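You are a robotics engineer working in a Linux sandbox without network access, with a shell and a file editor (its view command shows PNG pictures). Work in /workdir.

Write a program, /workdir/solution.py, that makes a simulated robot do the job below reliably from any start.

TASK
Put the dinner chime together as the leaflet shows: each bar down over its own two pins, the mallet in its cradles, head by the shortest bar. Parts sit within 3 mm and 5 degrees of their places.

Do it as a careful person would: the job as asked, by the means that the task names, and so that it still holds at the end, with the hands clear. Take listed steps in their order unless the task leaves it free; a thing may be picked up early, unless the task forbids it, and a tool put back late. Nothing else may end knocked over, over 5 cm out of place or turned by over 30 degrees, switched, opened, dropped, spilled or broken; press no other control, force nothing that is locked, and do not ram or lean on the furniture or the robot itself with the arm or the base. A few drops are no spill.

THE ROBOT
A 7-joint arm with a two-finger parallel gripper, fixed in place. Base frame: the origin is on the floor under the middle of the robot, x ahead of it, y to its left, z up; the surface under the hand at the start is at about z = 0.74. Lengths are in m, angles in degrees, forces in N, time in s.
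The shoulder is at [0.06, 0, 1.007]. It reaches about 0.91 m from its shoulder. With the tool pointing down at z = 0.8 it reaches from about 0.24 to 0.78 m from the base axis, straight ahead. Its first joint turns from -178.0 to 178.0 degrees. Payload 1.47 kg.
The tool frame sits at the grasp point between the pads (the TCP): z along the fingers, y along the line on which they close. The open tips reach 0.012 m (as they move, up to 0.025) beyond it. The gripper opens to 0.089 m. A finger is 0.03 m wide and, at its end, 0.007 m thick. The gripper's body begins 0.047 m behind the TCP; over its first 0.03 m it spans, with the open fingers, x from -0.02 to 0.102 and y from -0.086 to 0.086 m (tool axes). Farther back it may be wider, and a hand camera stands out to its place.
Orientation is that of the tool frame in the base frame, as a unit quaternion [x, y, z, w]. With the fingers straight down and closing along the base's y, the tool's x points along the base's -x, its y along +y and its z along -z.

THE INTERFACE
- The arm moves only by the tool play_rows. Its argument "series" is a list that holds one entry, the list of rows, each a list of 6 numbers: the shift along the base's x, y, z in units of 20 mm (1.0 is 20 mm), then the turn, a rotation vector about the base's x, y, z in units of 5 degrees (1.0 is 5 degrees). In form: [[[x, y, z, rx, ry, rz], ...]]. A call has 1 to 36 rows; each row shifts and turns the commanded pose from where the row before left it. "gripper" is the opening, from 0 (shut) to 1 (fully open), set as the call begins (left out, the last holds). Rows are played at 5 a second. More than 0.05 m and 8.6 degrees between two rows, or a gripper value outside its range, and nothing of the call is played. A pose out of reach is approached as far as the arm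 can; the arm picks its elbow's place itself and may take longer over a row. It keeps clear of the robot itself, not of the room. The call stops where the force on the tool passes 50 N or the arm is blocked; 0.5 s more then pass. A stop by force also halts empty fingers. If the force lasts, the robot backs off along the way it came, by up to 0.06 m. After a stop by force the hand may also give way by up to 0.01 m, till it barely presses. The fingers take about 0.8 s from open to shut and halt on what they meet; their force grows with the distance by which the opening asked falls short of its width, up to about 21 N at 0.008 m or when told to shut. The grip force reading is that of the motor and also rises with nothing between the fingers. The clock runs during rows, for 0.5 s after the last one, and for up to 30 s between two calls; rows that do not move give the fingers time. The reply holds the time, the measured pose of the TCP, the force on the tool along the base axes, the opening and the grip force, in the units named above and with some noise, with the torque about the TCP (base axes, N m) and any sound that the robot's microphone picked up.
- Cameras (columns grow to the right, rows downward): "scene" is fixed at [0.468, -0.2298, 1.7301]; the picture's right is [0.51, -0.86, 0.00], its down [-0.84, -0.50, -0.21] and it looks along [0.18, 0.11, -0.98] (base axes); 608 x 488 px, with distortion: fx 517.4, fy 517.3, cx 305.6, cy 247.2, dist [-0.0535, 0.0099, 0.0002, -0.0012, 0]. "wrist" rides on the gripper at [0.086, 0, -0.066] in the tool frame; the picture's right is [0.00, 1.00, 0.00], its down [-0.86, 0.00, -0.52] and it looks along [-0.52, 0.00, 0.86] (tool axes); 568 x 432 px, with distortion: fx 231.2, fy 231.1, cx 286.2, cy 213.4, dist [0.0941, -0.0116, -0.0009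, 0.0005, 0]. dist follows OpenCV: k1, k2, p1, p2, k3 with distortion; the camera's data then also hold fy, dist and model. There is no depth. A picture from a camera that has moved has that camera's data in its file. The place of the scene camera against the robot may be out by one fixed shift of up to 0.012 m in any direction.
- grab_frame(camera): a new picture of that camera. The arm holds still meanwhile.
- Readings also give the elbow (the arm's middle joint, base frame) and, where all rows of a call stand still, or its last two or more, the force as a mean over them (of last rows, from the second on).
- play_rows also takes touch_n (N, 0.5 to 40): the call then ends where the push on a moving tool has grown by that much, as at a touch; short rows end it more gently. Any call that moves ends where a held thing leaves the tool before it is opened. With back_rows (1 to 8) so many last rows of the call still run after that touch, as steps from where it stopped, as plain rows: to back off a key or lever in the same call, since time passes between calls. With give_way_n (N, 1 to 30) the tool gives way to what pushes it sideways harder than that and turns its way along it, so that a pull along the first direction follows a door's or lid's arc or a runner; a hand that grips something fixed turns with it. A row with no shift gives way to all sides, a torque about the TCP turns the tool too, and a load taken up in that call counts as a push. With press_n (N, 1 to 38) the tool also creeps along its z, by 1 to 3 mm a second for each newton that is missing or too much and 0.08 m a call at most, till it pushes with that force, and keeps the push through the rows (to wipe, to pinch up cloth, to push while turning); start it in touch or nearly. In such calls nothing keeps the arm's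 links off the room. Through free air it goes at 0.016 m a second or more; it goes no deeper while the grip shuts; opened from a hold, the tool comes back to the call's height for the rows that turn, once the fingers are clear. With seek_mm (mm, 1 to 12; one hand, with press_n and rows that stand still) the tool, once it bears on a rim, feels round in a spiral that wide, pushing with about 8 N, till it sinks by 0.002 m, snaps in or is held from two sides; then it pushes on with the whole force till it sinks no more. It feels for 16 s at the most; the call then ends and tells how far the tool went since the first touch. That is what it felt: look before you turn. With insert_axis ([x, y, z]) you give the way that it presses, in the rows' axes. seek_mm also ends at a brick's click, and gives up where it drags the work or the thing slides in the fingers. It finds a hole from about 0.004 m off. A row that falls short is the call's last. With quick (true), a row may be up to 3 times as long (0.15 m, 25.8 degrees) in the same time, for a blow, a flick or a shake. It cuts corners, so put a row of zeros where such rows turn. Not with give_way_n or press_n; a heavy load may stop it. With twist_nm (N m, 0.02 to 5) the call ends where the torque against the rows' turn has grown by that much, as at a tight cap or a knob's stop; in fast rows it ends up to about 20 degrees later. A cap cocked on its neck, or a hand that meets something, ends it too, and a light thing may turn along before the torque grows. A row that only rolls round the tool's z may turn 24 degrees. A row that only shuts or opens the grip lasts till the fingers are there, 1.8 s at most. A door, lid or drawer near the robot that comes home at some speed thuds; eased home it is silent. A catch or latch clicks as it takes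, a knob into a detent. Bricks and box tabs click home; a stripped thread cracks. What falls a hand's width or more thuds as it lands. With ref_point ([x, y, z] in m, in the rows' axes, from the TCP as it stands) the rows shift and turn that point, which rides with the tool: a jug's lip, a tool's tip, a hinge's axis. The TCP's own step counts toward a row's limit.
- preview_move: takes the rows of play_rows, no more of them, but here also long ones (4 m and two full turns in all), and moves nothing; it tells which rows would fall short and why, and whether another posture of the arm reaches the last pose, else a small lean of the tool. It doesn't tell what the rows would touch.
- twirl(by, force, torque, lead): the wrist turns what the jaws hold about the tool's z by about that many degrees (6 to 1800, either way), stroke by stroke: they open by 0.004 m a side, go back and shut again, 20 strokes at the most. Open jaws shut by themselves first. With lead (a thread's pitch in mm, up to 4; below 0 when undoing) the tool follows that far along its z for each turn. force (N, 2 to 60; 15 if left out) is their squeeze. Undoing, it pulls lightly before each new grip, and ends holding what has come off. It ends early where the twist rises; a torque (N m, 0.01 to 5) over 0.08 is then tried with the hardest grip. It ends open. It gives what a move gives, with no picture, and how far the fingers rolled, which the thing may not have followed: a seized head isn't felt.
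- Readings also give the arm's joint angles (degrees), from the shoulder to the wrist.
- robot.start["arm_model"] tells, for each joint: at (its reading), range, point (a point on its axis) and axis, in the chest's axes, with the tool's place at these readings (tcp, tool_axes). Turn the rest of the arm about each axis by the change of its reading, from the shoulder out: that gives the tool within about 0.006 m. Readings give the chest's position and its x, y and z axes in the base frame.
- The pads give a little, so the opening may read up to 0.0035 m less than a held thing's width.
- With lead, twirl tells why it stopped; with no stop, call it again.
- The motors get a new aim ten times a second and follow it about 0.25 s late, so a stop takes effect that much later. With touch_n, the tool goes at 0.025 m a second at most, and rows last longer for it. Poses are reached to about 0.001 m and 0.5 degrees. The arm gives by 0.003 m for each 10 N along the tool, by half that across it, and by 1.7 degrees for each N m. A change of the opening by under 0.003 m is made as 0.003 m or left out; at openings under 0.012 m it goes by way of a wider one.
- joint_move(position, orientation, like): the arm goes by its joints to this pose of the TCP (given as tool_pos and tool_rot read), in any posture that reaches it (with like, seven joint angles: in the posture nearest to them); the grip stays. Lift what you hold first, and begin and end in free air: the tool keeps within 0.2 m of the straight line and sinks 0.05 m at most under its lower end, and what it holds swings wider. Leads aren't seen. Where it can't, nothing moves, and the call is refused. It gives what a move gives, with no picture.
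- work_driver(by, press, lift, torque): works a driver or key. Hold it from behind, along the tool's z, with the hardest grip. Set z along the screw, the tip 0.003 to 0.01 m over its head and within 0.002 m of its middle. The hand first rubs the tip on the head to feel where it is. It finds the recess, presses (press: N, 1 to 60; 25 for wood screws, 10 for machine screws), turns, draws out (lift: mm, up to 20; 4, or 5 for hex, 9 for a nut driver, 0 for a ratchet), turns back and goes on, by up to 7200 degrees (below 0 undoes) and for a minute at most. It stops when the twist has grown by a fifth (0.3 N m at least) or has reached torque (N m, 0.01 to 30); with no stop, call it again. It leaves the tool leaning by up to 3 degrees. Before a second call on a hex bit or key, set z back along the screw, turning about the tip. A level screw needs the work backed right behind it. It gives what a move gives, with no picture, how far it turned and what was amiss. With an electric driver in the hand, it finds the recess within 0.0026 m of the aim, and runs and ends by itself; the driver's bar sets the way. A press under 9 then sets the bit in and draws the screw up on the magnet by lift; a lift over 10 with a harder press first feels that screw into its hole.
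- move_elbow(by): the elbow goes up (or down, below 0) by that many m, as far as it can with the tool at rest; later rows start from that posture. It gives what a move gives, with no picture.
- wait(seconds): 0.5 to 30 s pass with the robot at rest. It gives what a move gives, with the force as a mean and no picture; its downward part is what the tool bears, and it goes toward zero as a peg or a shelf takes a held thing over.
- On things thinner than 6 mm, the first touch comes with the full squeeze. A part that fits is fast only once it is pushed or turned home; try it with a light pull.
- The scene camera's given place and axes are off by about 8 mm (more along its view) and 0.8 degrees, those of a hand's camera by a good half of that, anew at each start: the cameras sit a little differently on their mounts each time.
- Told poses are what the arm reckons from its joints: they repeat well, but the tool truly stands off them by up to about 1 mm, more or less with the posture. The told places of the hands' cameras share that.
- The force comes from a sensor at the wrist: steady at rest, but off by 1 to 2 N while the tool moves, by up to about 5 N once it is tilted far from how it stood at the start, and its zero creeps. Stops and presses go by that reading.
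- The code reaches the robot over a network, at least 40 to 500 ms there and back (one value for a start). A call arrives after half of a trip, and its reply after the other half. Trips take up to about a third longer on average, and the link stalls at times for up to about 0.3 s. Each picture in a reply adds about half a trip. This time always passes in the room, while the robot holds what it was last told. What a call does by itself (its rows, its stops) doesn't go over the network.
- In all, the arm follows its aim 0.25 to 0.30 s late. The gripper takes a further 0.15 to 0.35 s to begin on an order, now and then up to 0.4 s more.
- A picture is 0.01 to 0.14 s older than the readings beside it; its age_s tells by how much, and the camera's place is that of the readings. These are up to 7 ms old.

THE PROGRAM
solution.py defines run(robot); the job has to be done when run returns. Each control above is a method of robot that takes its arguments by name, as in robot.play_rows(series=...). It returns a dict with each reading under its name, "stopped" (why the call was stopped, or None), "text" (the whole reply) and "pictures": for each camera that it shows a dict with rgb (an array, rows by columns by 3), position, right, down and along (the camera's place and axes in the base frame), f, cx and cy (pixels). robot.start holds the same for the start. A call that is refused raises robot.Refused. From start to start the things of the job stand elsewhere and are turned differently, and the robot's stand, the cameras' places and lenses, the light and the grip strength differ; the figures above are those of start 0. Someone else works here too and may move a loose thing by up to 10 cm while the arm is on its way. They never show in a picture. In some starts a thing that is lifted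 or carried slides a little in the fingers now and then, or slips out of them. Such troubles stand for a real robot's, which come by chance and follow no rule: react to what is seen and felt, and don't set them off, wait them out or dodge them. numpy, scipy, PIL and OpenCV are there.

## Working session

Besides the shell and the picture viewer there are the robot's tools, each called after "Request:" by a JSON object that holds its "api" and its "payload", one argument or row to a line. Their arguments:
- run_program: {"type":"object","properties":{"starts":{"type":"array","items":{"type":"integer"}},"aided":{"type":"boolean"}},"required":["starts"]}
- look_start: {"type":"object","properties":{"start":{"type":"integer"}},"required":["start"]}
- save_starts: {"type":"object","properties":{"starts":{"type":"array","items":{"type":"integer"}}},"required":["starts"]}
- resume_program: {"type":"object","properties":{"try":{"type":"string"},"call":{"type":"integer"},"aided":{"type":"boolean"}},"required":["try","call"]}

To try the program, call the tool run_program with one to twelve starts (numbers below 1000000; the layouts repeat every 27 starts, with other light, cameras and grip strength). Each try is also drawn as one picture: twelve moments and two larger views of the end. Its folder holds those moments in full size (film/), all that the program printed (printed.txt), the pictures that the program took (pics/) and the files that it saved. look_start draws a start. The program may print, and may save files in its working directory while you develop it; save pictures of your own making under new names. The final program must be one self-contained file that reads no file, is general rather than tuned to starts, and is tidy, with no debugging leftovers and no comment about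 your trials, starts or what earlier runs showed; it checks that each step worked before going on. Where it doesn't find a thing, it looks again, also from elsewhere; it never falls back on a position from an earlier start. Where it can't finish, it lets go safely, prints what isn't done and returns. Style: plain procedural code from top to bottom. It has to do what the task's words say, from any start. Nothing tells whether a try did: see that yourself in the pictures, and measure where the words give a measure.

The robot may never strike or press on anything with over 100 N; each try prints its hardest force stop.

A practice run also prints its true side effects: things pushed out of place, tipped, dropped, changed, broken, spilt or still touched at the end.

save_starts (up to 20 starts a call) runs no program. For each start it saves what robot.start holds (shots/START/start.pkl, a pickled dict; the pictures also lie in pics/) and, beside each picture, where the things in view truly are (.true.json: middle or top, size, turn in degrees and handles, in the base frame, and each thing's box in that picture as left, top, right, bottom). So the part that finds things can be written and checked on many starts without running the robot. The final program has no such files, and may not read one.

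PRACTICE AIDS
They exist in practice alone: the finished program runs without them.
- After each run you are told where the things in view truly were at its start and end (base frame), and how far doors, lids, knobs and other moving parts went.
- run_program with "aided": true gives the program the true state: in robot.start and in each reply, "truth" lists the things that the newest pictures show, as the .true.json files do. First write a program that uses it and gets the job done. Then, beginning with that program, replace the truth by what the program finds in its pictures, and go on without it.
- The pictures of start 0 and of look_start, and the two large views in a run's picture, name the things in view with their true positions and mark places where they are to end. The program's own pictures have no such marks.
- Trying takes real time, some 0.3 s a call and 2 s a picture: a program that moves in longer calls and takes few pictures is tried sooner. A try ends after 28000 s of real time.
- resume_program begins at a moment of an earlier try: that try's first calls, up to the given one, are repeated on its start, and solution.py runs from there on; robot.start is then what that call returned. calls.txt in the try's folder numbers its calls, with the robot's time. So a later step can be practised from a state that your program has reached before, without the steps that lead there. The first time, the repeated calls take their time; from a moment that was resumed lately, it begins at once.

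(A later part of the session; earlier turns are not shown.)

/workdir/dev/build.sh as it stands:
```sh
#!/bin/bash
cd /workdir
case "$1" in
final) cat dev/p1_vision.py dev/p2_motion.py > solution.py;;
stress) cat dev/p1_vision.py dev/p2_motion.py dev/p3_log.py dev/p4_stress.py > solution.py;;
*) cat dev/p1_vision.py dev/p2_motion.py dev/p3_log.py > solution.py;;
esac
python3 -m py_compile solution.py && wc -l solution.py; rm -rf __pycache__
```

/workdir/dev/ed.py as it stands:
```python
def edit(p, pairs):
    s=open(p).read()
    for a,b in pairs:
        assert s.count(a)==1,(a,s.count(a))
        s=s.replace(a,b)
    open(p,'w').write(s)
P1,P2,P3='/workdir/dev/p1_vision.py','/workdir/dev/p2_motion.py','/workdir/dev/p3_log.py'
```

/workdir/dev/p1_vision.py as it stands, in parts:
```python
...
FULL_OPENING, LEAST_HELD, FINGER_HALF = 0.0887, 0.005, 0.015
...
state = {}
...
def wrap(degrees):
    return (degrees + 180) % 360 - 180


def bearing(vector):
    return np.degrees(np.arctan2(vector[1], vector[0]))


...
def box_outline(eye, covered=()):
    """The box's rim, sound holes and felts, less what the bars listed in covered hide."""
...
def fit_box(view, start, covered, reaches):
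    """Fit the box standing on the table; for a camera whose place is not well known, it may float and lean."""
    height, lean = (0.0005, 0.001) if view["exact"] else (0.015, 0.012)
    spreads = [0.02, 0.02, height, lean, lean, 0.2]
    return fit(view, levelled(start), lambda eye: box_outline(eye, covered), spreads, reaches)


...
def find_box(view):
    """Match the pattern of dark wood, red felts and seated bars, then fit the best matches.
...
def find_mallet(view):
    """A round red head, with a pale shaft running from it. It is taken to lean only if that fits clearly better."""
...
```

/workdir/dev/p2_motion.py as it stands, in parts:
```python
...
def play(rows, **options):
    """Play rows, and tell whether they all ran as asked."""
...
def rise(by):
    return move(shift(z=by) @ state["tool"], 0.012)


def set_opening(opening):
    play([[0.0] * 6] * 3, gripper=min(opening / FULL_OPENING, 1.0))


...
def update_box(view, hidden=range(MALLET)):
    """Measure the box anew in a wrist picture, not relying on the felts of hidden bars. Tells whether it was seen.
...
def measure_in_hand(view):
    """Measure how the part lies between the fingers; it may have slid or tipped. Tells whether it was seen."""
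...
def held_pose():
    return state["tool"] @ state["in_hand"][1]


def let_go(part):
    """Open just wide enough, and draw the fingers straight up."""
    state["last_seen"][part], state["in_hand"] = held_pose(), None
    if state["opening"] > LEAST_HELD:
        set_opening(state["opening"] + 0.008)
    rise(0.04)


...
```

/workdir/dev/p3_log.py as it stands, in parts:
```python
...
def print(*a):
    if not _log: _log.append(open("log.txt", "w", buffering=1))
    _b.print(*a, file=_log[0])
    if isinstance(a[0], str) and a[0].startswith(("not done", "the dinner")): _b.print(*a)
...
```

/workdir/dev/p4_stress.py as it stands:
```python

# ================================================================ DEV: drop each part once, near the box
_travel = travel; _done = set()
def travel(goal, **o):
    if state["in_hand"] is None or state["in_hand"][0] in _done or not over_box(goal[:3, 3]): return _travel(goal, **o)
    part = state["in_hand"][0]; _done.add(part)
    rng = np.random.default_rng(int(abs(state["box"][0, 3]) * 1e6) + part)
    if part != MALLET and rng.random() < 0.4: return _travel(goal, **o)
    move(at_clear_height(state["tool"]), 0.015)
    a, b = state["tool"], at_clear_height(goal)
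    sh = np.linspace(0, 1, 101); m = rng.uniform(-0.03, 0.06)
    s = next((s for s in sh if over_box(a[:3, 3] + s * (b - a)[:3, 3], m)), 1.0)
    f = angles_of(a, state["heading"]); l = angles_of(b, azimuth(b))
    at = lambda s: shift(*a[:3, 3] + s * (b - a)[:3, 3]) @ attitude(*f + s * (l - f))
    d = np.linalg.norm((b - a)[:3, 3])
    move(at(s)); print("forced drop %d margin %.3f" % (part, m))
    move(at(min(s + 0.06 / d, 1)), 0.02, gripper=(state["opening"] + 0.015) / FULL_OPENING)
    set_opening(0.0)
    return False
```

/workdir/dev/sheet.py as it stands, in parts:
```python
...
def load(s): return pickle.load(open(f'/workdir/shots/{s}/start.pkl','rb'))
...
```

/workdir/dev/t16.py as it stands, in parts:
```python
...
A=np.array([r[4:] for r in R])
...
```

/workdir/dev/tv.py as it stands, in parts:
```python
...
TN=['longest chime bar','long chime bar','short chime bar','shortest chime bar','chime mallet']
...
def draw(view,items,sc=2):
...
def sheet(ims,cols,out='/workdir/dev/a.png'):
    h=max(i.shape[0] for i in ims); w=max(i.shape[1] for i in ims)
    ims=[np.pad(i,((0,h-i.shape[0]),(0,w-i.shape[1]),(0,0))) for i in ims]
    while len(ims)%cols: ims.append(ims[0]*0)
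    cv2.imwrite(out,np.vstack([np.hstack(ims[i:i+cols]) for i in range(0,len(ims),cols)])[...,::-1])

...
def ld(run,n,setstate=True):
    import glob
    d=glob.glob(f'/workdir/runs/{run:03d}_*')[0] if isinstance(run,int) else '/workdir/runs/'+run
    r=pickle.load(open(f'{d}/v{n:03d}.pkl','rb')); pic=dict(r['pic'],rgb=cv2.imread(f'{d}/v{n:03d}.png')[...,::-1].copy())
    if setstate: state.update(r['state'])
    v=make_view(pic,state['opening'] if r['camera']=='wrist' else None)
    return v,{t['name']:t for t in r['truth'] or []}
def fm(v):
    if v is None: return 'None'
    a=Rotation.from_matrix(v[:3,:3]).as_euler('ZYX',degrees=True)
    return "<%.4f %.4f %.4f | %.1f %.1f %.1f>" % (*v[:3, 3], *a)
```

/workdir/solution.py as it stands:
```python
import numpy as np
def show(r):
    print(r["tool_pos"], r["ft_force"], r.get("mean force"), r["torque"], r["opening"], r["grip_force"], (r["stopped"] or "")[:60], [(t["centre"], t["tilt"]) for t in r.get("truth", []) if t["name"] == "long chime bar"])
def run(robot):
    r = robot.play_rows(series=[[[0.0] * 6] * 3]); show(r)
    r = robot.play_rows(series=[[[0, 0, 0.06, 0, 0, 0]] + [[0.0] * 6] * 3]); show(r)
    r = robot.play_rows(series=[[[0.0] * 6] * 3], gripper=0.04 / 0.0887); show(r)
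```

```bash
cd /workdir; python3 - <<'E'
exec(open('/workdir/dev/ed.py').read())
edit(P2,[('''    play([[0.0] * 6] * 3, gripper=min(opening / FULL_OPENING, 1.0))
''','''    return play([[0.0] * 6] * 3, gripper=min(opening / FULL_OPENING, 1.0))
'''),
('''    """Open just wide enough, and draw the fingers straight up."""
    state["last_seen"][part], state["in_hand"] = held_pose(), None
    if state["opening"] > LEAST_HELD:
        set_opening(state["opening"] + 0.008)
    rise(0.04)
''','''    """Ease off and open just wide enough, until the fingers are free; then draw them straight up."""
    state["last_seen"][part], state["in_hand"] = held_pose(), None
    held = state["opening"]
    if held > LEAST_HELD:
        for _ in range(4):
            rise(0.001)
            if set_opening(held + 0.008) and state["opening"] > held + 0.003:
                break
    rise(0.04)
''')])
E
dev/build.sh
for s in 105 100; do awk '/>> fit_part \(4, 0/{p=1} />> fit_part \(4, 1/{p=0} p' runs/016_start$s/log.txt | cut -c1-200 | sed 's/ J \[[^]]*\]//'; echo; done
```

```text
1181 solution.py
>> fit_part (4, 0)
    #114 t218 rows13 {} <0.4195 -0.1507 1.0198 | -22.5 0.3 0.1> F [-0.37, -0.26, 0.47] op 0.0405 
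    #115 joint_move [0.4198, -0.15, 1.02] [-24.0, -17.0, 1.0, 126.0, 0.0, 71.0, -1.0] None
    #116 t224 rows19 {'gripper': 1.0} <0.5682 -0.5802 0.8608 | -62.0 24.6 -0.1> F [0.3, -0.78, 0.1] op 0.0887 
    #117 picture wrist
  find_parts = {2:<0.5639 -0.4807 0.7689 | 174.1 1.9 51.1>, 4:<0.5851 -0.6040 0.7499 | 118.0 -2.9 0.0>}  (0.8s)
  off_seat = (0.3748, 0.0530)  (0.0s)
>> pick (4, <0.5851 -0.6040 0.7499 | 118.0 -2.9 0.0>, 0)
  plan_grip = (<0.5891 -0.6116 0.7700 | -62.0 27.1 -0.0>, 0.0264, <-0.0168 0.0000 0.0140 | -180.0 -30.0 0.0>)  (0.3s)
    #118 t227 rows6 {'gripper': 0.3} <0.5894 -0.6119 0.8528 | -61.9 27.5 0.0> F [0.29, -0.45, 0.2] op 0.0264 
    #119 t230 rows9 {'touch_n': 4.0, 'gripper': 0.3} <0.5889 -0.6113 0.8198 | -61.9 26.8 0.0> F [0.09, -0.35, 0.51] op 0.0264 
    #120 picture wrist
  refit = <0.5850 -0.6037 0.7502 | 118.0 -3.2 0.0>  (0.0s)
  plan_grip = (<0.5891 -0.6113 0.7700 | -62.0 26.8 -0.0>, 0.0264, <-0.0167 0.0000 0.0138 | -180.0 -30.0 0.0>)  (0.3s)
    #121 t232 rows6 {'touch_n': 4.0, 'gripper': 0.3} <0.5893 -0.6112 0.8004 | -61.9 26.8 0.0> F [-0.01, -0.29, 0.27] op 0.0264 
    #122 picture wrist
  refit = <0.5854 -0.6041 0.7501 | 118.0 -3.8 0.0>  (0.0s)
    #123 t235 rows9 {'touch_n': 4.0} <0.5892 -0.6117 0.7703 | -61.9 26.8 0.0> F [0.13, -0.33, 0.07] op 0.0264 
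    #124 picture wrist
  refit = <0.5854 -0.6044 0.7494 | 118.1 -3.8 0.0>  (0.0s)
    #125 t237 rows3 {'gripper': 0.0} <0.5893 -0.6117 0.7703 | -61.9 26.8 0.0> F [0.11, -0.41, -0.03] op 0.0101 
    #126 t239 rows6 {} <0.5889 -0.6115 0.7945 | -61.9 26.8 0.0> F [-0.03, -0.33, 0.06] op 0.0101 
    #127 picture wrist
      TRUTH chime mallet ([0.586, -0.604, 0.775], 118.0, 10)
  measure_in_hand = True (-0.0144, 0.0000, 0.0154) tip -34.1 <0.5861 -0.6063 0.7742 | 118.1 -7.3 0.0> (0.0s)
  pick = True  (0.8s)
>> set_in (4)
  off_seat = (0.3769, 0.0327)  (0.0s)
    #128 t242 rows8 {} <0.5893 -0.6117 0.8729 | -61.9 26.8 0.0> F [0.06, -0.35, -0.14] op 0.0101 
    #129 t246 rows21 {} <0.5986 -0.2695 0.8590 | -173.6 34.2 15.3> F [-0.07, -0.12, 0.37] op 0.0101 
    #130 picture wrist
      TRUTH chime mallet ([0.605, -0.274, 0.839], 5.0, 25)
  measure_in_hand = True (-0.0159, 0.0003, 0.0144) tip -31.6 <0.6042 -0.2741 0.8388 | 5.7 2.5 -15.2> (0.0s)
  find_box = <0.5929 -0.1699 0.7399 | 6.4 -0.0 0.0>  (0.2s)
  update_box = True <0.5929 -0.1699 0.7399 | 6.4 -0.0 0.0> (0.2s)
  off_seat = (0.0135, 0.0412)  (0.0s)
    #131 t249 rows7 {'touch_n': 4.0} <0.5973 -0.2606 0.8406 | -173.7 31.6 4.6> F [0.05, -0.35, 0.43] op 0.0101 
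    #132 picture wrist
      TRUTH chime mallet ([0.604, -0.261, 0.82], 6.0, 14)
  measure_in_hand = True (-0.0163, 0.0003, 0.0142) tip -30.5 <0.6039 -0.2613 0.8200 | 5.9 1.1 -4.6> (0.0s)
  find_box = <0.5032 -0.1936 0.7399 | 6.5 -0.0 -0.0>  (0.1s)
  update_box = True <0.5032 -0.1936 0.7399 | 6.5 -0.0 -0.0> (0.2s)
  off_seat = (0.0939, 0.0211)  (0.0s)
    #133 t251 rows6 {} <0.5963 -0.2609 0.8616 | -173.7 31.6 4.6> F [0.37, -0.43, 0.17] op 0.0101 
    #134 t253 rows6 {} <0.5070 -0.2853 0.8602 | -173.3 30.5 0.3> F [-0.04, -0.39, 0.23] op 0.0101 
    #135 picture wrist
      TRUTH chime mallet ([0.514, -0.284, 0.839], 7.0, 10)
  measure_in_hand = True (-0.0145, 0.0006, 0.0153) tip -33.2 <0.5117 -0.2843 0.8397 | 6.7 -2.7 -0.3> (0.0s)
  find_box = None  (0.2s)
  update_box = False <0.5032 -0.1936 0.7399 | 6.5 -0.0 -0.0> (0.2s)
the mallet or the box is not to be seen
  set_in = False  (0.9s)
>> put_back (4)
    #136 t255 rows3 {'gripper': 0.0} <0.5071 -0.2853 0.8601 | -173.3 30.5 0.3> F [0.22, -0.41, 0.27] op 0.0101 
    #137 t257 rows6 {} <0.5071 -0.2856 0.8644 | -173.3 30.5 0.3> F [0.1, -0.39, 0.38] op 0.0101 
    #138 t262 rows21 {} <0.5864 -0.6086 0.8654 | -61.9 30.0 0.0> F [0.17, -0.5, -0.08] op 0.0101 
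    #139 t267 rows22 {'touch_n': 3.0} <0.5869 -0.6090 0.7697 | -61.9 30.0 0.0> F [-0.76, 0.41, 4.38] op 0.0101 ["stopped in row 22: the force on the tool changed by as 
    #140 t268 rows6 {'touch_n': 3.0} <0.5871 -0.6091 0.7697 | -61.9 30.0 0.0> F [-0.94, 0.47, 3.52] op 0.0101 ["stopped in row 3: the force on the tool changed by as mu
    #141 t270 rows3 {'gripper': 0.2} <0.5871 -0.6091 0.7697 | -61.9 30.0 0.0> F [0.03, -0.51, 0.33] op 0.0181 
    #142 t272 rows6 {} <0.5869 -0.6090 0.8093 | -61.9 30.0 0.0> F [0.11, -0.5, 0.28] op 0.0181 
  put_back = None  (0.1s)
  fit_part = False  (2.7s)

>> fit_part (4, 0)
    #142 t238 rows9 {'gripper': 1.0} <0.5040 -0.5258 0.8600 | 19.4 25.1 0.1> F [-0.41, -0.11, 0.24] op 0.0888 
    #143 picture wrist
  find_parts = {4:<0.3909 -0.4962 0.7493 | -34.7 -2.8 0.0>}  (1.9s)
  off_seat = (0.2683, 0.0534)  (0.0s)
>> pick (4, <0.3909 -0.4962 0.7493 | -34.7 -2.8 0.0>, 0)
  plan_grip = (<0.3773 -0.4868 0.7701 | -34.7 27.8 0.0>, 0.0264, <0.0050 -0.0000 0.0262 | 0.0 25.0 0.0>)  (0.0s)
    #144 t243 rows12 {'gripper': 0.3} <0.3778 -0.4871 0.8527 | -34.8 27.8 -0.0> F [-0.43, 0.12, 0.28] op 0.0268 
    #145 t246 rows9 {'touch_n': 4.0, 'gripper': 0.3} <0.3765 -0.4870 0.8204 | -34.8 27.8 -0.0> F [-0.41, 0.04, 0.34] op 0.0268 
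    #146 picture wrist
  refit = <0.3923 -0.4957 0.7483 | -34.7 -3.4 0.0>  (0.0s)
  plan_grip = (<0.3786 -0.4862 0.7701 | -34.7 28.4 0.0>, 0.0264, <0.0045 -0.0000 0.0272 | 0.0 25.0 0.0>)  (0.0s)
    #147 t248 rows7 {'touch_n': 4.0, 'gripper': 0.3} <0.3794 -0.4859 0.7997 | -34.7 28.5 0.2> F [-0.23, 0.15, 0.13] op 0.0268 
    #148 picture wrist
  refit = None  (0.0s)
the mallet is not where it was
  pick = False  (0.2s)
  fit_part = False  (2.1s)
```

```bash
cd /workdir; grep -n "TRUTH.*\(box\|mallet\)" runs/016_start100/log.txt | head; grep -n "TRUTH.*box" runs/016_start105/log.txt; python3 - <<'E'
exec(open('/workdir/dev/tv.py').read()); exec(open('/workdir/dev/p2_motion.py').read())
ims=[]
v,T=ld('016_start105',130); good=state['box'].copy()
for n in (130,132,135):
    v,T=ld('016_start105',n); state['box']=good.copy(); cov={0,1,2,3,4}
    a=fit_box(v,good,cov,(3,2,2)); f=find_box(v)
    print(n,fm(a[0]),round(a[1],2),fm(f),f is not None and fit_box(v,f,cov,(3,2,2))[1])
    ims.append(draw(v,[(a[0],lambda e:box_outline(e,cov))],1.3))
for n in (143,146,148):
    v,T=ld('016_start100',n); ims.append(draw(v,[(find_mallet(v),mallet_outline)],1.3)); print(T.get(TN[4]))
sheet(ims,3); cv2.imwrite('/workdir/dev/a.png',cv2.resize(cv2.imread('/workdir/dev/a.png'),None,fx=.85,fy=.85,interpolation=cv2.INTER_AREA))
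E
```

```text
1:      TRUTH dinner chime box ([0.575, -0.274, 0.772], -84.0, 0)
6:      TRUTH chime mallet ([0.396, -0.491, 0.75], -39.0, 9)
377:      TRUTH chime mallet ([0.396, -0.492, 0.774], -39.0, 10)
385:      TRUTH chime mallet ([0.485, -0.284, 0.84], -84.0, 10)
391:      TRUTH chime mallet ([0.484, -0.283, 0.821], -84.0, 10)
398:      TRUTH chime mallet ([0.484, -0.284, 0.8], -84.0, 10)
1:      TRUTH dinner chime box ([0.594, -0.183, 0.772], 7.0, 0)
130 <0.5942 -0.1825 0.7399 | 6.5 0.0 -0.0> 0.47 <0.5929 -0.1699 0.7399 | 6.4 -0.0 0.0> 0.95
132 <0.5942 -0.1832 0.7399 | 6.5 -0.0 0.0> 0.94 <0.5032 -0.1936 0.7399 | 6.5 -0.0 -0.0> 0.7166666666666667
135 <0.5939 -0.1825 0.7399 | 6.3 0.0 0.0> 0.03 None False
{'name': 'chime mallet', 'centre': [0.396, -0.491, 0.75], 'size': [0.19, 0.029, 0.029], 'yaw': -39.0, 'tilt': 9, 'foot_top_z': [0.728, 0.771]}
{'name': 'chime mallet', 'centre': [0.396, -0.491, 0.75], 'size': [0.19, 0.029, 0.029], 'yaw': -39.0, 'tilt': 9, 'foot_top_z': [0.728, 0.771]}
{'name': 'chime mallet', 'centre': [0.396, -0.491, 0.75], 'size': [0.19, 0.029, 0.029], 'yaw': -39.0, 'tilt': 9, 'foot_top_z': [0.728, 0.771]}
```

View /workdir/dev/a.png

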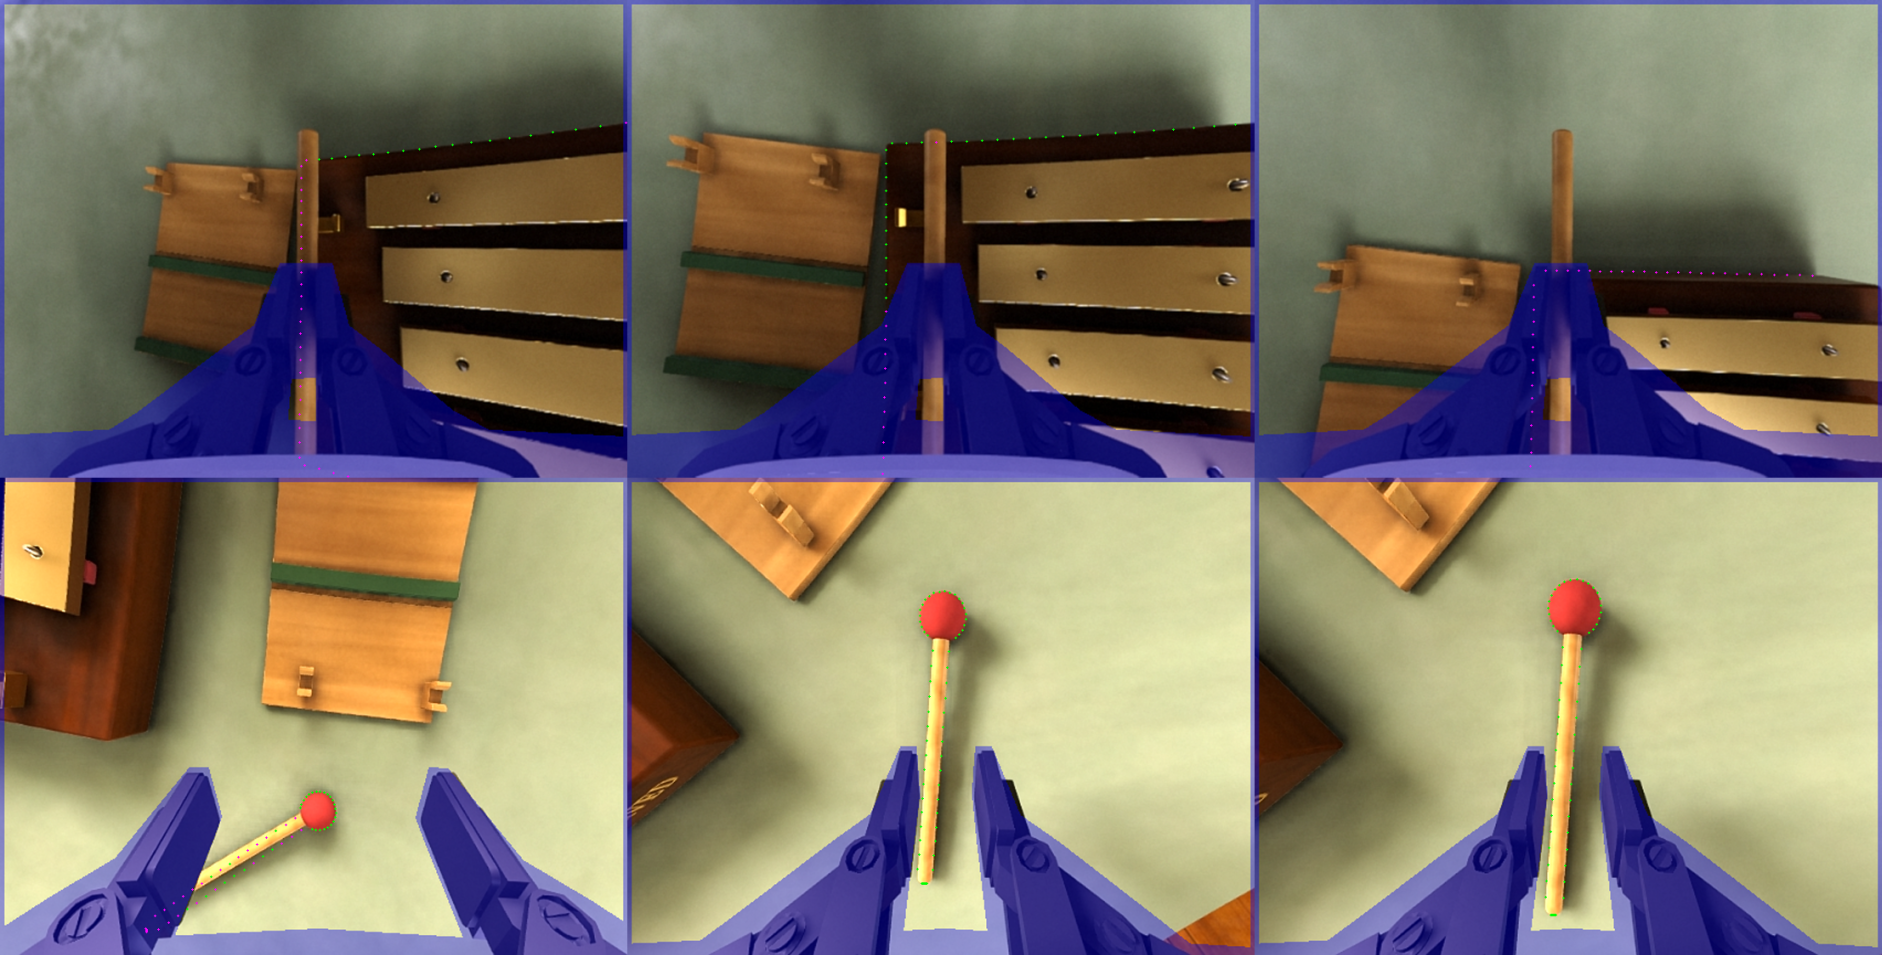

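```bash
cd /workdir; cat dev/t16.py; cat > dev/t23.py <<'E'
# replay every update_box from the state before it, against the truth
exec(open('/workdir/dev/tv.py').read()); exec(open('/workdir/dev/p2_motion.py').read())
import glob,re,os
from multiprocessing import Pool
def job(d):
    run=os.path.basename(d); L=open(d+'/log.txt').read().split('\n'); out=[]; tr=None
    for i,l in enumerate(L):
        m=re.match(r'\s+#(\d+) picture',l)
        if m: n=int(m[1]); at=i
        if l.startswith('>> fit_part'): part=int(l[13])
        if l.startswith('  update_box'):
            v,T=ld(run,n); state['seated']=set(state['seated'])
            inh=any(x.startswith('  measure_in_hand') for x in L[at:i])
            if inh: measure_in_hand(v)
            hidden=[part] if inh or 'rows6 {}' in L[at-1] else range(4)
            if 'dinner chime box' not in T: continue
            t=T['dinner chime box']; old=state['box']; t0=time.process_time(); ok=update_box(v,hidden); b=state['box']
            e=b[:3,:3].T@(b[:3,3]-t['centre'])*1e3; e0=np.linalg.norm(old[:2,3]-t['centre'][:2])*1e3
            out.append((run,n,part,inh,ok,e0,e[0],e[1],wrap(bearing(b[:3,0])-t['yaw']),time.process_time()-t0,b is old))
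    return out
ds=[d for p in sys.argv[1:] for d in sorted(glob.glob('/workdir/runs/'+p+'*')) if os.path.exists(d+'/log.txt')]
R=sum(Pool(2).map(job,ds),[]); A=np.array([r[2:] for r in R],float)
print(len(R),'time',A[:,7].mean().round(3),'kept',A[:,8].sum(),'moved',(A[:,3]>8).sum())
for nm,sel in (('bar in hand',(A[:,1]>0)&(A[:,0]<4)),('mallet in hand',(A[:,1]>0)&(A[:,0]==4)),('empty',A[:,1]==0)):
    B=A[sel&(A[:,2]>0)]; print(nm,len(B),'med',np.median(B[:,4:7],0).round(2),'p90',np.percentile(abs(B[:,4:7]),90,axis=0).round(2),'p99',np.percentile(abs(B[:,4:7]),99,axis=0).round(2))
for r in R:
    if not r[4] or np.hypot(r[6],r[7])>2.8: print(r[:4],bool(r[4]),np.round(r[5:9],1))
E
time python3 dev/t23.py 009 011 012 013 016
```

```text
exec(open('/workdir/dev/tv.py').read()); exec(open('/workdir/dev/p2_motion.py').read())
import glob,re,os
from multiprocessing import Pool
def job(run):
    L=open(f'/workdir/runs/{run}/log.txt').read().split('\n'); n=None; out=[]; tb=None; part=None
    todo=[]
    for l in L:
        m=re.match(r'\s+#(\d+) picture',l)
        if m: n=int(m[1])
        if l.startswith('>> fit_part'): part=int(l[13])
        if l.startswith('  update_box'): todo.append((n,part))
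    for n,part in todo:
        v,T=ld(run,n)
        tb=T.get('dinner chime box')
        if tb is None: continue
        old=state['box']
        near=state['in_hand'] is not None or state['opening']<0.07
        cov=state['seated']|({part} if near else {0,1,2,3})
        fits=[fit_box(v,old,cov,(3,2,2))]
        if fits[0][1]<.85:
            starts = [start for start in (state["box"], find_box(v)) if start is not None]
            fits += [fit_box(v, start @ shift(y=aside), cov, (6, 3, 2, 2)) for start in starts for aside in (0, -0.006, 0.006)]
        b,s=best_of(fits)
        e=lambda p:np.linalg.norm(p[:2,3]-tb['centre'][:2])*1000
        out.append((run,n,part,near,fits[0][1],e(fits[0][0]),s,e(b),e(old)))
    return out
runs=[os.path.basename(d) for p in sys.argv[1:] for d in sorted(glob.glob('/workdir/runs/'+p+'*')) if os.path.exists(d+'/log.txt')]
R=sum(Pool(2).map(job,runs),[]); pickle.dump(R,open('/tmp/R.pkl','wb'))
A=np.array([r[4:] for r in R])
for lo in np.arange(0,1,.1):
    m=(A[:,2]>=lo)&(A[:,2]<lo+.1+1e-9*(lo>.85))
    if m.any(): print('%.1f'%lo,m.sum(),'err',np.percentile(A[m,3],[50,90,100]).round(1),'old',np.percentile(A[m,4],[50,90,100]).round(1))
for r in R:
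    if r[6]<.62 or r[7]>1.9: print(r[:4],np.round(r[4:],2))
2195 time 0.042 kept 132.0 moved 4
bar in hand 976 med [ 0.03 -0.15 -0.05] p90 [0.85 0.88 0.62] p99 [1.59 2.35 0.83]
mallet in hand 239 med [ 0.18 -0.16 -0.06] p90 [0.97 1.04 0.57] p99 [1.77 5.21 0.95]
empty 978 med [-0.02 -0.1  -0.09] p90 [1.14 0.93 0.6 ] p99 [4.17 2.29 0.76]
('009_start4', 96, 3, True) True [ 2.6 -1.7 -2.9 -0.3]
('009_start4', 99, 3, True) True [ 3.3 -1.9 -2.9 -0.3]
('009_start4', 129, 4, False) True [ 2.5 -0.3 -2.8 -0.3]
('011_start0', 233, 3, False) True [ 0.3  5.1 -0.3 -0.4]
('011_start0', 252, 3, False) True [ 0.5  4.8 -0.2 -0.4]
('011_start0', 266, 3, True) False [ 4.8  4.8 -0.2 -0.4]
('011_start0', 383, 4, False) True [ 0.7  0.6  5.2 -0.4]
('011_start0', 396, 4, True) True [ 5.2  0.6  5.2 -0.4]
('011_start0', 398, 4, True) True [ 5.2  0.6  5.2 -0.4]
('011_start0', 401, 4, True) True [ 5.2  0.6  5.2 -0.4]
('011_start0', 403, 4, True) True [ 5.2  0.6  5.2 -0.4]
('011_start0', 405, 4, True) True [ 5.2  0.6  5.2 -0.4]
('011_start0', 407, 4, True) True [ 5.2  0.6  5.2 -0.4]
('011_start0', 410, 4, True) True [ 5.2  0.6  5.2 -0.4]
('011_start0', 412, 4, True) True [ 5.2  0.6  5.2 -0.4]
('011_start0', 414, 4, True) True [ 5.2  0.6  5.2 -0.4]
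('011_start0', 417, 4, True) True [ 5.2  0.6  5.2 -0.4]
('011_start0', 419, 4, True) True [ 5.2  0.6  5.2 -0.4]
('011_start0', 433, 4, False) True [ 0.5  0.6  5.1 -0.4]
('011_start19', 52, 0, False) True [ 1.  -6.1 -1.1  0.3]
('011_start26', 179, 3, True) True [ 0.3 -0.4 -3.3 -0.2]
('011_start29', 28, 0, False) True [ 0.6 -7.  -0.8  0.1]
('011_start33', 164, 4, False) True [ 1.  -2.9  5.4  0.2]
('011_start37', 41, 0, False) True [ 0.3 -5.8  0.1  0.6]
('011_start37', 60, 0, False) True [ 0.3 -5.7 -0.1  0.6]
('011_start37', 241, 4, False) True [ 0.6 -4.  -0.9  0.6]
('012_start0', 139, 3, False) True [ 0.3  3.1 -0.2 -0.4]
('012_start0', 149, 3, False) True [ 0.7  3.2 -0.3 -0.4]
('012_start0', 168, 3, False) True [ 0.3  5.2 -0.2 -0.4]
('012_start0', 230, 4, False) True [ 0.2  0.6  3.3 -0.4]
('012_start13', 48, 0, False) True [0.7 0.6 5.  0.2]
('012_start2', 73, 1, False) True [ 0.9  3.9 -1.3 -0.7]
('012_start2', 80, 1, False) True [ 4.1  4.  -1.3 -0.7]
('012_start2', 92, 1, False) True [ 4.2  3.5 -1.3 -0.7]
('012_start2', 100, 1, False) True [ 1.   3.9 -1.2 -0.7]
('012_start2', 107, 1, False) True [ 4.   3.9 -1.2 -0.7]
('012_start2', 131, 1, False) True [ 0.5  4.5 -1.3 -0.7]
('012_start2', 402, 2, True) True [ 2.5 -1.4 -2.7 -0.7]
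('012_start23', 51, 0, False) True [ 0.5 -4.1  0.5  0.2]
('012_start23', 104, 1, False) True [ 1.   3.3 -1.3 -0.2]
('012_start23', 154, 1, False) True [ 0.7  3.  -1.2 -0.1]
('012_start23', 163, 1, False) True [ 3.3  4.  -1.4 -0.2]
('012_start23', 177, 1, False) True [ 0.7  2.9 -1.3 -0.1]
('012_start23', 186, 1, False) True [ 3.2  4.2 -1.3 -0.2]
('012_start23', 296, 4, False) True [ 0.3  0.8  5.6 -0.1]
('012_start23', 321, 1, False) True [ 0.6  3.  -1.3 -0.1]
('012_start23', 325, 1, False) True [ 3.3 -3.2 -0.5 -0.1]
('012_start23', 334, 1, False) True [ 0.5  4.  -1.3 -0.2]
('012_start23', 348, 1, False) True [ 0.6  3.1 -1.  -0.1]
('012_start23', 357, 1, False) True [ 3.2  4.1 -1.4 -0.2]
('012_start23', 371, 1, False) True [ 0.6  3.1 -1.2 -0.2]
('012_start23', 396, 1, False) True [ 0.5  2.8 -1.3 -0.1]
('012_start23', 407, 1, False) True [ 0.6  4.  -1.2 -0.1]
('012_start23', 421, 1, False) True [ 0.5  3.  -1.2 -0.1]
('012_start23', 430, 1, False) True [ 3.2  3.8 -1.3 -0.2]
('012_start23', 444, 1, False) True [ 0.5  3.1 -1.1 -0.1]
('012_start23', 467, 1, False) True [ 0.7  2.6 -1.7 -0.1]
('012_start23', 471, 1, False) True [ 3.  -3.4 -0.1 -0.1]
('012_start23', 478, 1, False) True [ 3.4  3.5 -1.3 -0.1]
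('012_start23', 492, 1, False) True [ 0.4  2.7 -1.3 -0.1]
('012_start23', 501, 1, False) True [ 3.   4.2 -1.4 -0.1]
('012_start23', 515, 1, False) True [ 0.7  3.2 -1.1 -0.1]
('012_start23', 526, 1, False) True [ 0.4  4.3 -1.3 -0.1]
('012_start23', 540, 1, False) True [ 0.6  3.2 -1.3 -0.2]
('012_start23', 549, 1, False) True [ 3.4  4.  -1.4 -0.1]
('012_start23', 563, 1, False) True [ 0.6  3.2 -1.  -0.1]
('012_start23', 574, 1, False) True [ 0.3  4.1 -1.4 -0.2]
('012_start23', 588, 1, False) True [ 0.7  2.8 -1.2 -0.1]
('012_start23', 597, 1, False) True [ 3.1  3.9 -1.3 -0.1]
('012_start5', 129, 2, False) True [ 1.4 -2.1 -2.1 -0.3]
('012_start6', 151, 3, False) True [ 0.3  3.4 -0.4  0. ]
('012_start6', 226, 4, False) True [0.5 0.3 3.4 0.1]
('016_start105', 130, 4, True) True [ 1.   0.4 13.2 -0.6]
('016_start105', 132, 4, True) True [ 13.2 -91.5  -0.2  -0.5]
('016_start105', 135, 4, True) False [ 91.5 -91.5  -0.2  -0.5]
real	1m26.646s
user	2m48.508s
sys	0m0.962s
```

```bash
cd /workdir; python3 dev/t16.py 009 011 012 013 016 > /dev/null; python3 - <<'E'
import pickle,numpy as np
R=pickle.load(open('/tmp/R.pkl','rb')); A=np.array([r[4:] for r in R])
good=A[:,4]<1.8
print('old pose good',good.sum())
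for lo,hi in ((0,.3),(.3,.4),(.4,.5),(.5,.6),(.6,.7),(.7,.75),(.75,.8),(.8,.85),(.85,.9),(.9,1.01)):
    m=good&(A[:,0]>=lo)&(A[:,0]<hi)
    if m.any(): print(lo,m.sum(),'local err',np.percentile(A[m,1],[50,90,100]).round(1),'best err',np.percentile(A[m,3],[50,90,100]).round(1),'old',np.percentile(A[m,4],[50,90,100]).round(1),'gain max',(A[m,2]-A[m,0]).max().round(2))
print('bad')
seen=set()
for r in R:
    if r[8]<1.8 and r[7]>2.8 and r[6]>.6 and (r[0],r[2]) not in seen: print(r[:4],np.round(r[4:],2)); seen.add((r[0],r[2]))
print('moved')
for r in R:
    if r[8]>6: print(r[:4],np.round(r[4:],2))
E
```

```text
old pose good 2069
0.3 2 local err [2.  3.3 3.7] best err [5.7 5.7 5.7] old [0.4 0.4 0.4] gain max 0.15
0.4 34 local err [1.4 3.8 5.2] best err [ 3.3  5.7 13.2] old [0.6 0.7 1. ] gain max 0.5
0.5 38 local err [1.2 3.5 3.9] best err [3.5 5.8 7.1] old [0.6 1.  1.6] gain max 0.5
0.6 43 local err [0.5 1.5 3.8] best err [0.5 4.6 6.1] old [0.5 1.  1.7] gain max 0.4
0.7 32 local err [0.4 1.1 3.5] best err [0.5 1.1 5.2] old [0.6 0.8 1.6] gain max 0.18
0.75 31 local err [0.4 1.2 2.7] best err [0.5 1.7 4.8] old [0.4 1.  1. ] gain max 0.23
0.8 102 local err [0.8 1.3 3.4] best err [0.8 1.3 3.4] old [0.7 1.1 1.5] gain max 0.05
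0.85 175 local err [0.7 1.2 2. ] best err [0.7 1.2 2. ] old [0.7 1.1 1.7] gain max 0.0
0.9 1612 local err [0.6 1.1 3.4] best err [0.6 1.1 3.4] old [0.6 1.1 1.8] gain max 0.0
bad
('009_start18', 152, 4, False) [0.6  3.79 0.73 6.17 0.59]
('011_start0', 233, 3, False) [0.75 0.36 0.93 5.13 0.33]
('011_start0', 383, 4, False) [0.73 3.49 0.88 5.25 0.67]
('011_start19', 52, 0, False) [0.5  1.45 1.   6.25 1.02]
('011_start26', 179, 3, True) [0.58 1.2  0.93 3.3  0.34]
('011_start29', 28, 0, False) [0.55 1.64 0.88 7.09 0.59]
('011_start31', 129, 2, False) [0.48 1.32 0.69 4.19 0.64]
('011_start33', 164, 4, False) [0.65 3.79 1.   6.07 1.02]
('011_start37', 41, 0, False) [0.52 0.21 1.   5.76 0.26]
('011_start37', 241, 4, False) [0.45 0.86 0.91 4.14 0.61]
('012_start0', 139, 3, False) [0.66 1.51 1.   3.12 0.31]
('012_start0', 230, 4, False) [1.   3.33 1.   3.33 0.2 ]
('012_start13', 48, 0, False) [0.5  0.55 0.83 5.07 0.67]
('012_start2', 73, 1, False) [0.52 1.32 0.85 4.08 0.93]
('012_start23', 51, 0, False) [0.47 0.58 0.97 4.12 0.49]
('012_start23', 104, 1, False) [0.54 1.35 0.98 3.6  0.96]
('012_start23', 296, 4, False) [0.69 2.78 1.   5.66 0.25]
('012_start5', 56, 0, True) [0.64 1.56 0.66 4.62 1.73]
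('012_start5', 129, 2, False) [0.95 2.93 0.95 2.93 1.38]
('012_start6', 151, 3, False) [0.64 0.7  0.94 3.4  0.31]
('012_start6', 190, 4, False) [0.48 1.79 0.75 5.92 0.73]
('016_start105', 130, 4, True) [ 0.47  0.56  0.95 13.17  1.02]
moved
('009_start18', 160, 4, False) [0.52 3.7  0.96 0.49 6.17]
('011_start19', 66, 0, True) [0.98 0.82 0.98 0.82 6.25]
('011_start29', 41, 0, True) [0.97 0.6  0.97 0.6  7.09]
('011_start33', 182, 4, False) [0.44 5.96 0.89 0.85 6.07]
('011_start35', 88, 2, False) [0.46 8.4  0.95 0.62 9.3 ]
('016_start105', 132, 4, True) [ 0.5  12.5   0.72 91.46 13.17]
('016_start105', 135, 4, True) [ 0.   91.46  0.   91.46 91.46]
('016_start105', 145, 4, False) [ 0.46 90.64  0.92  1.06 91.46]
```

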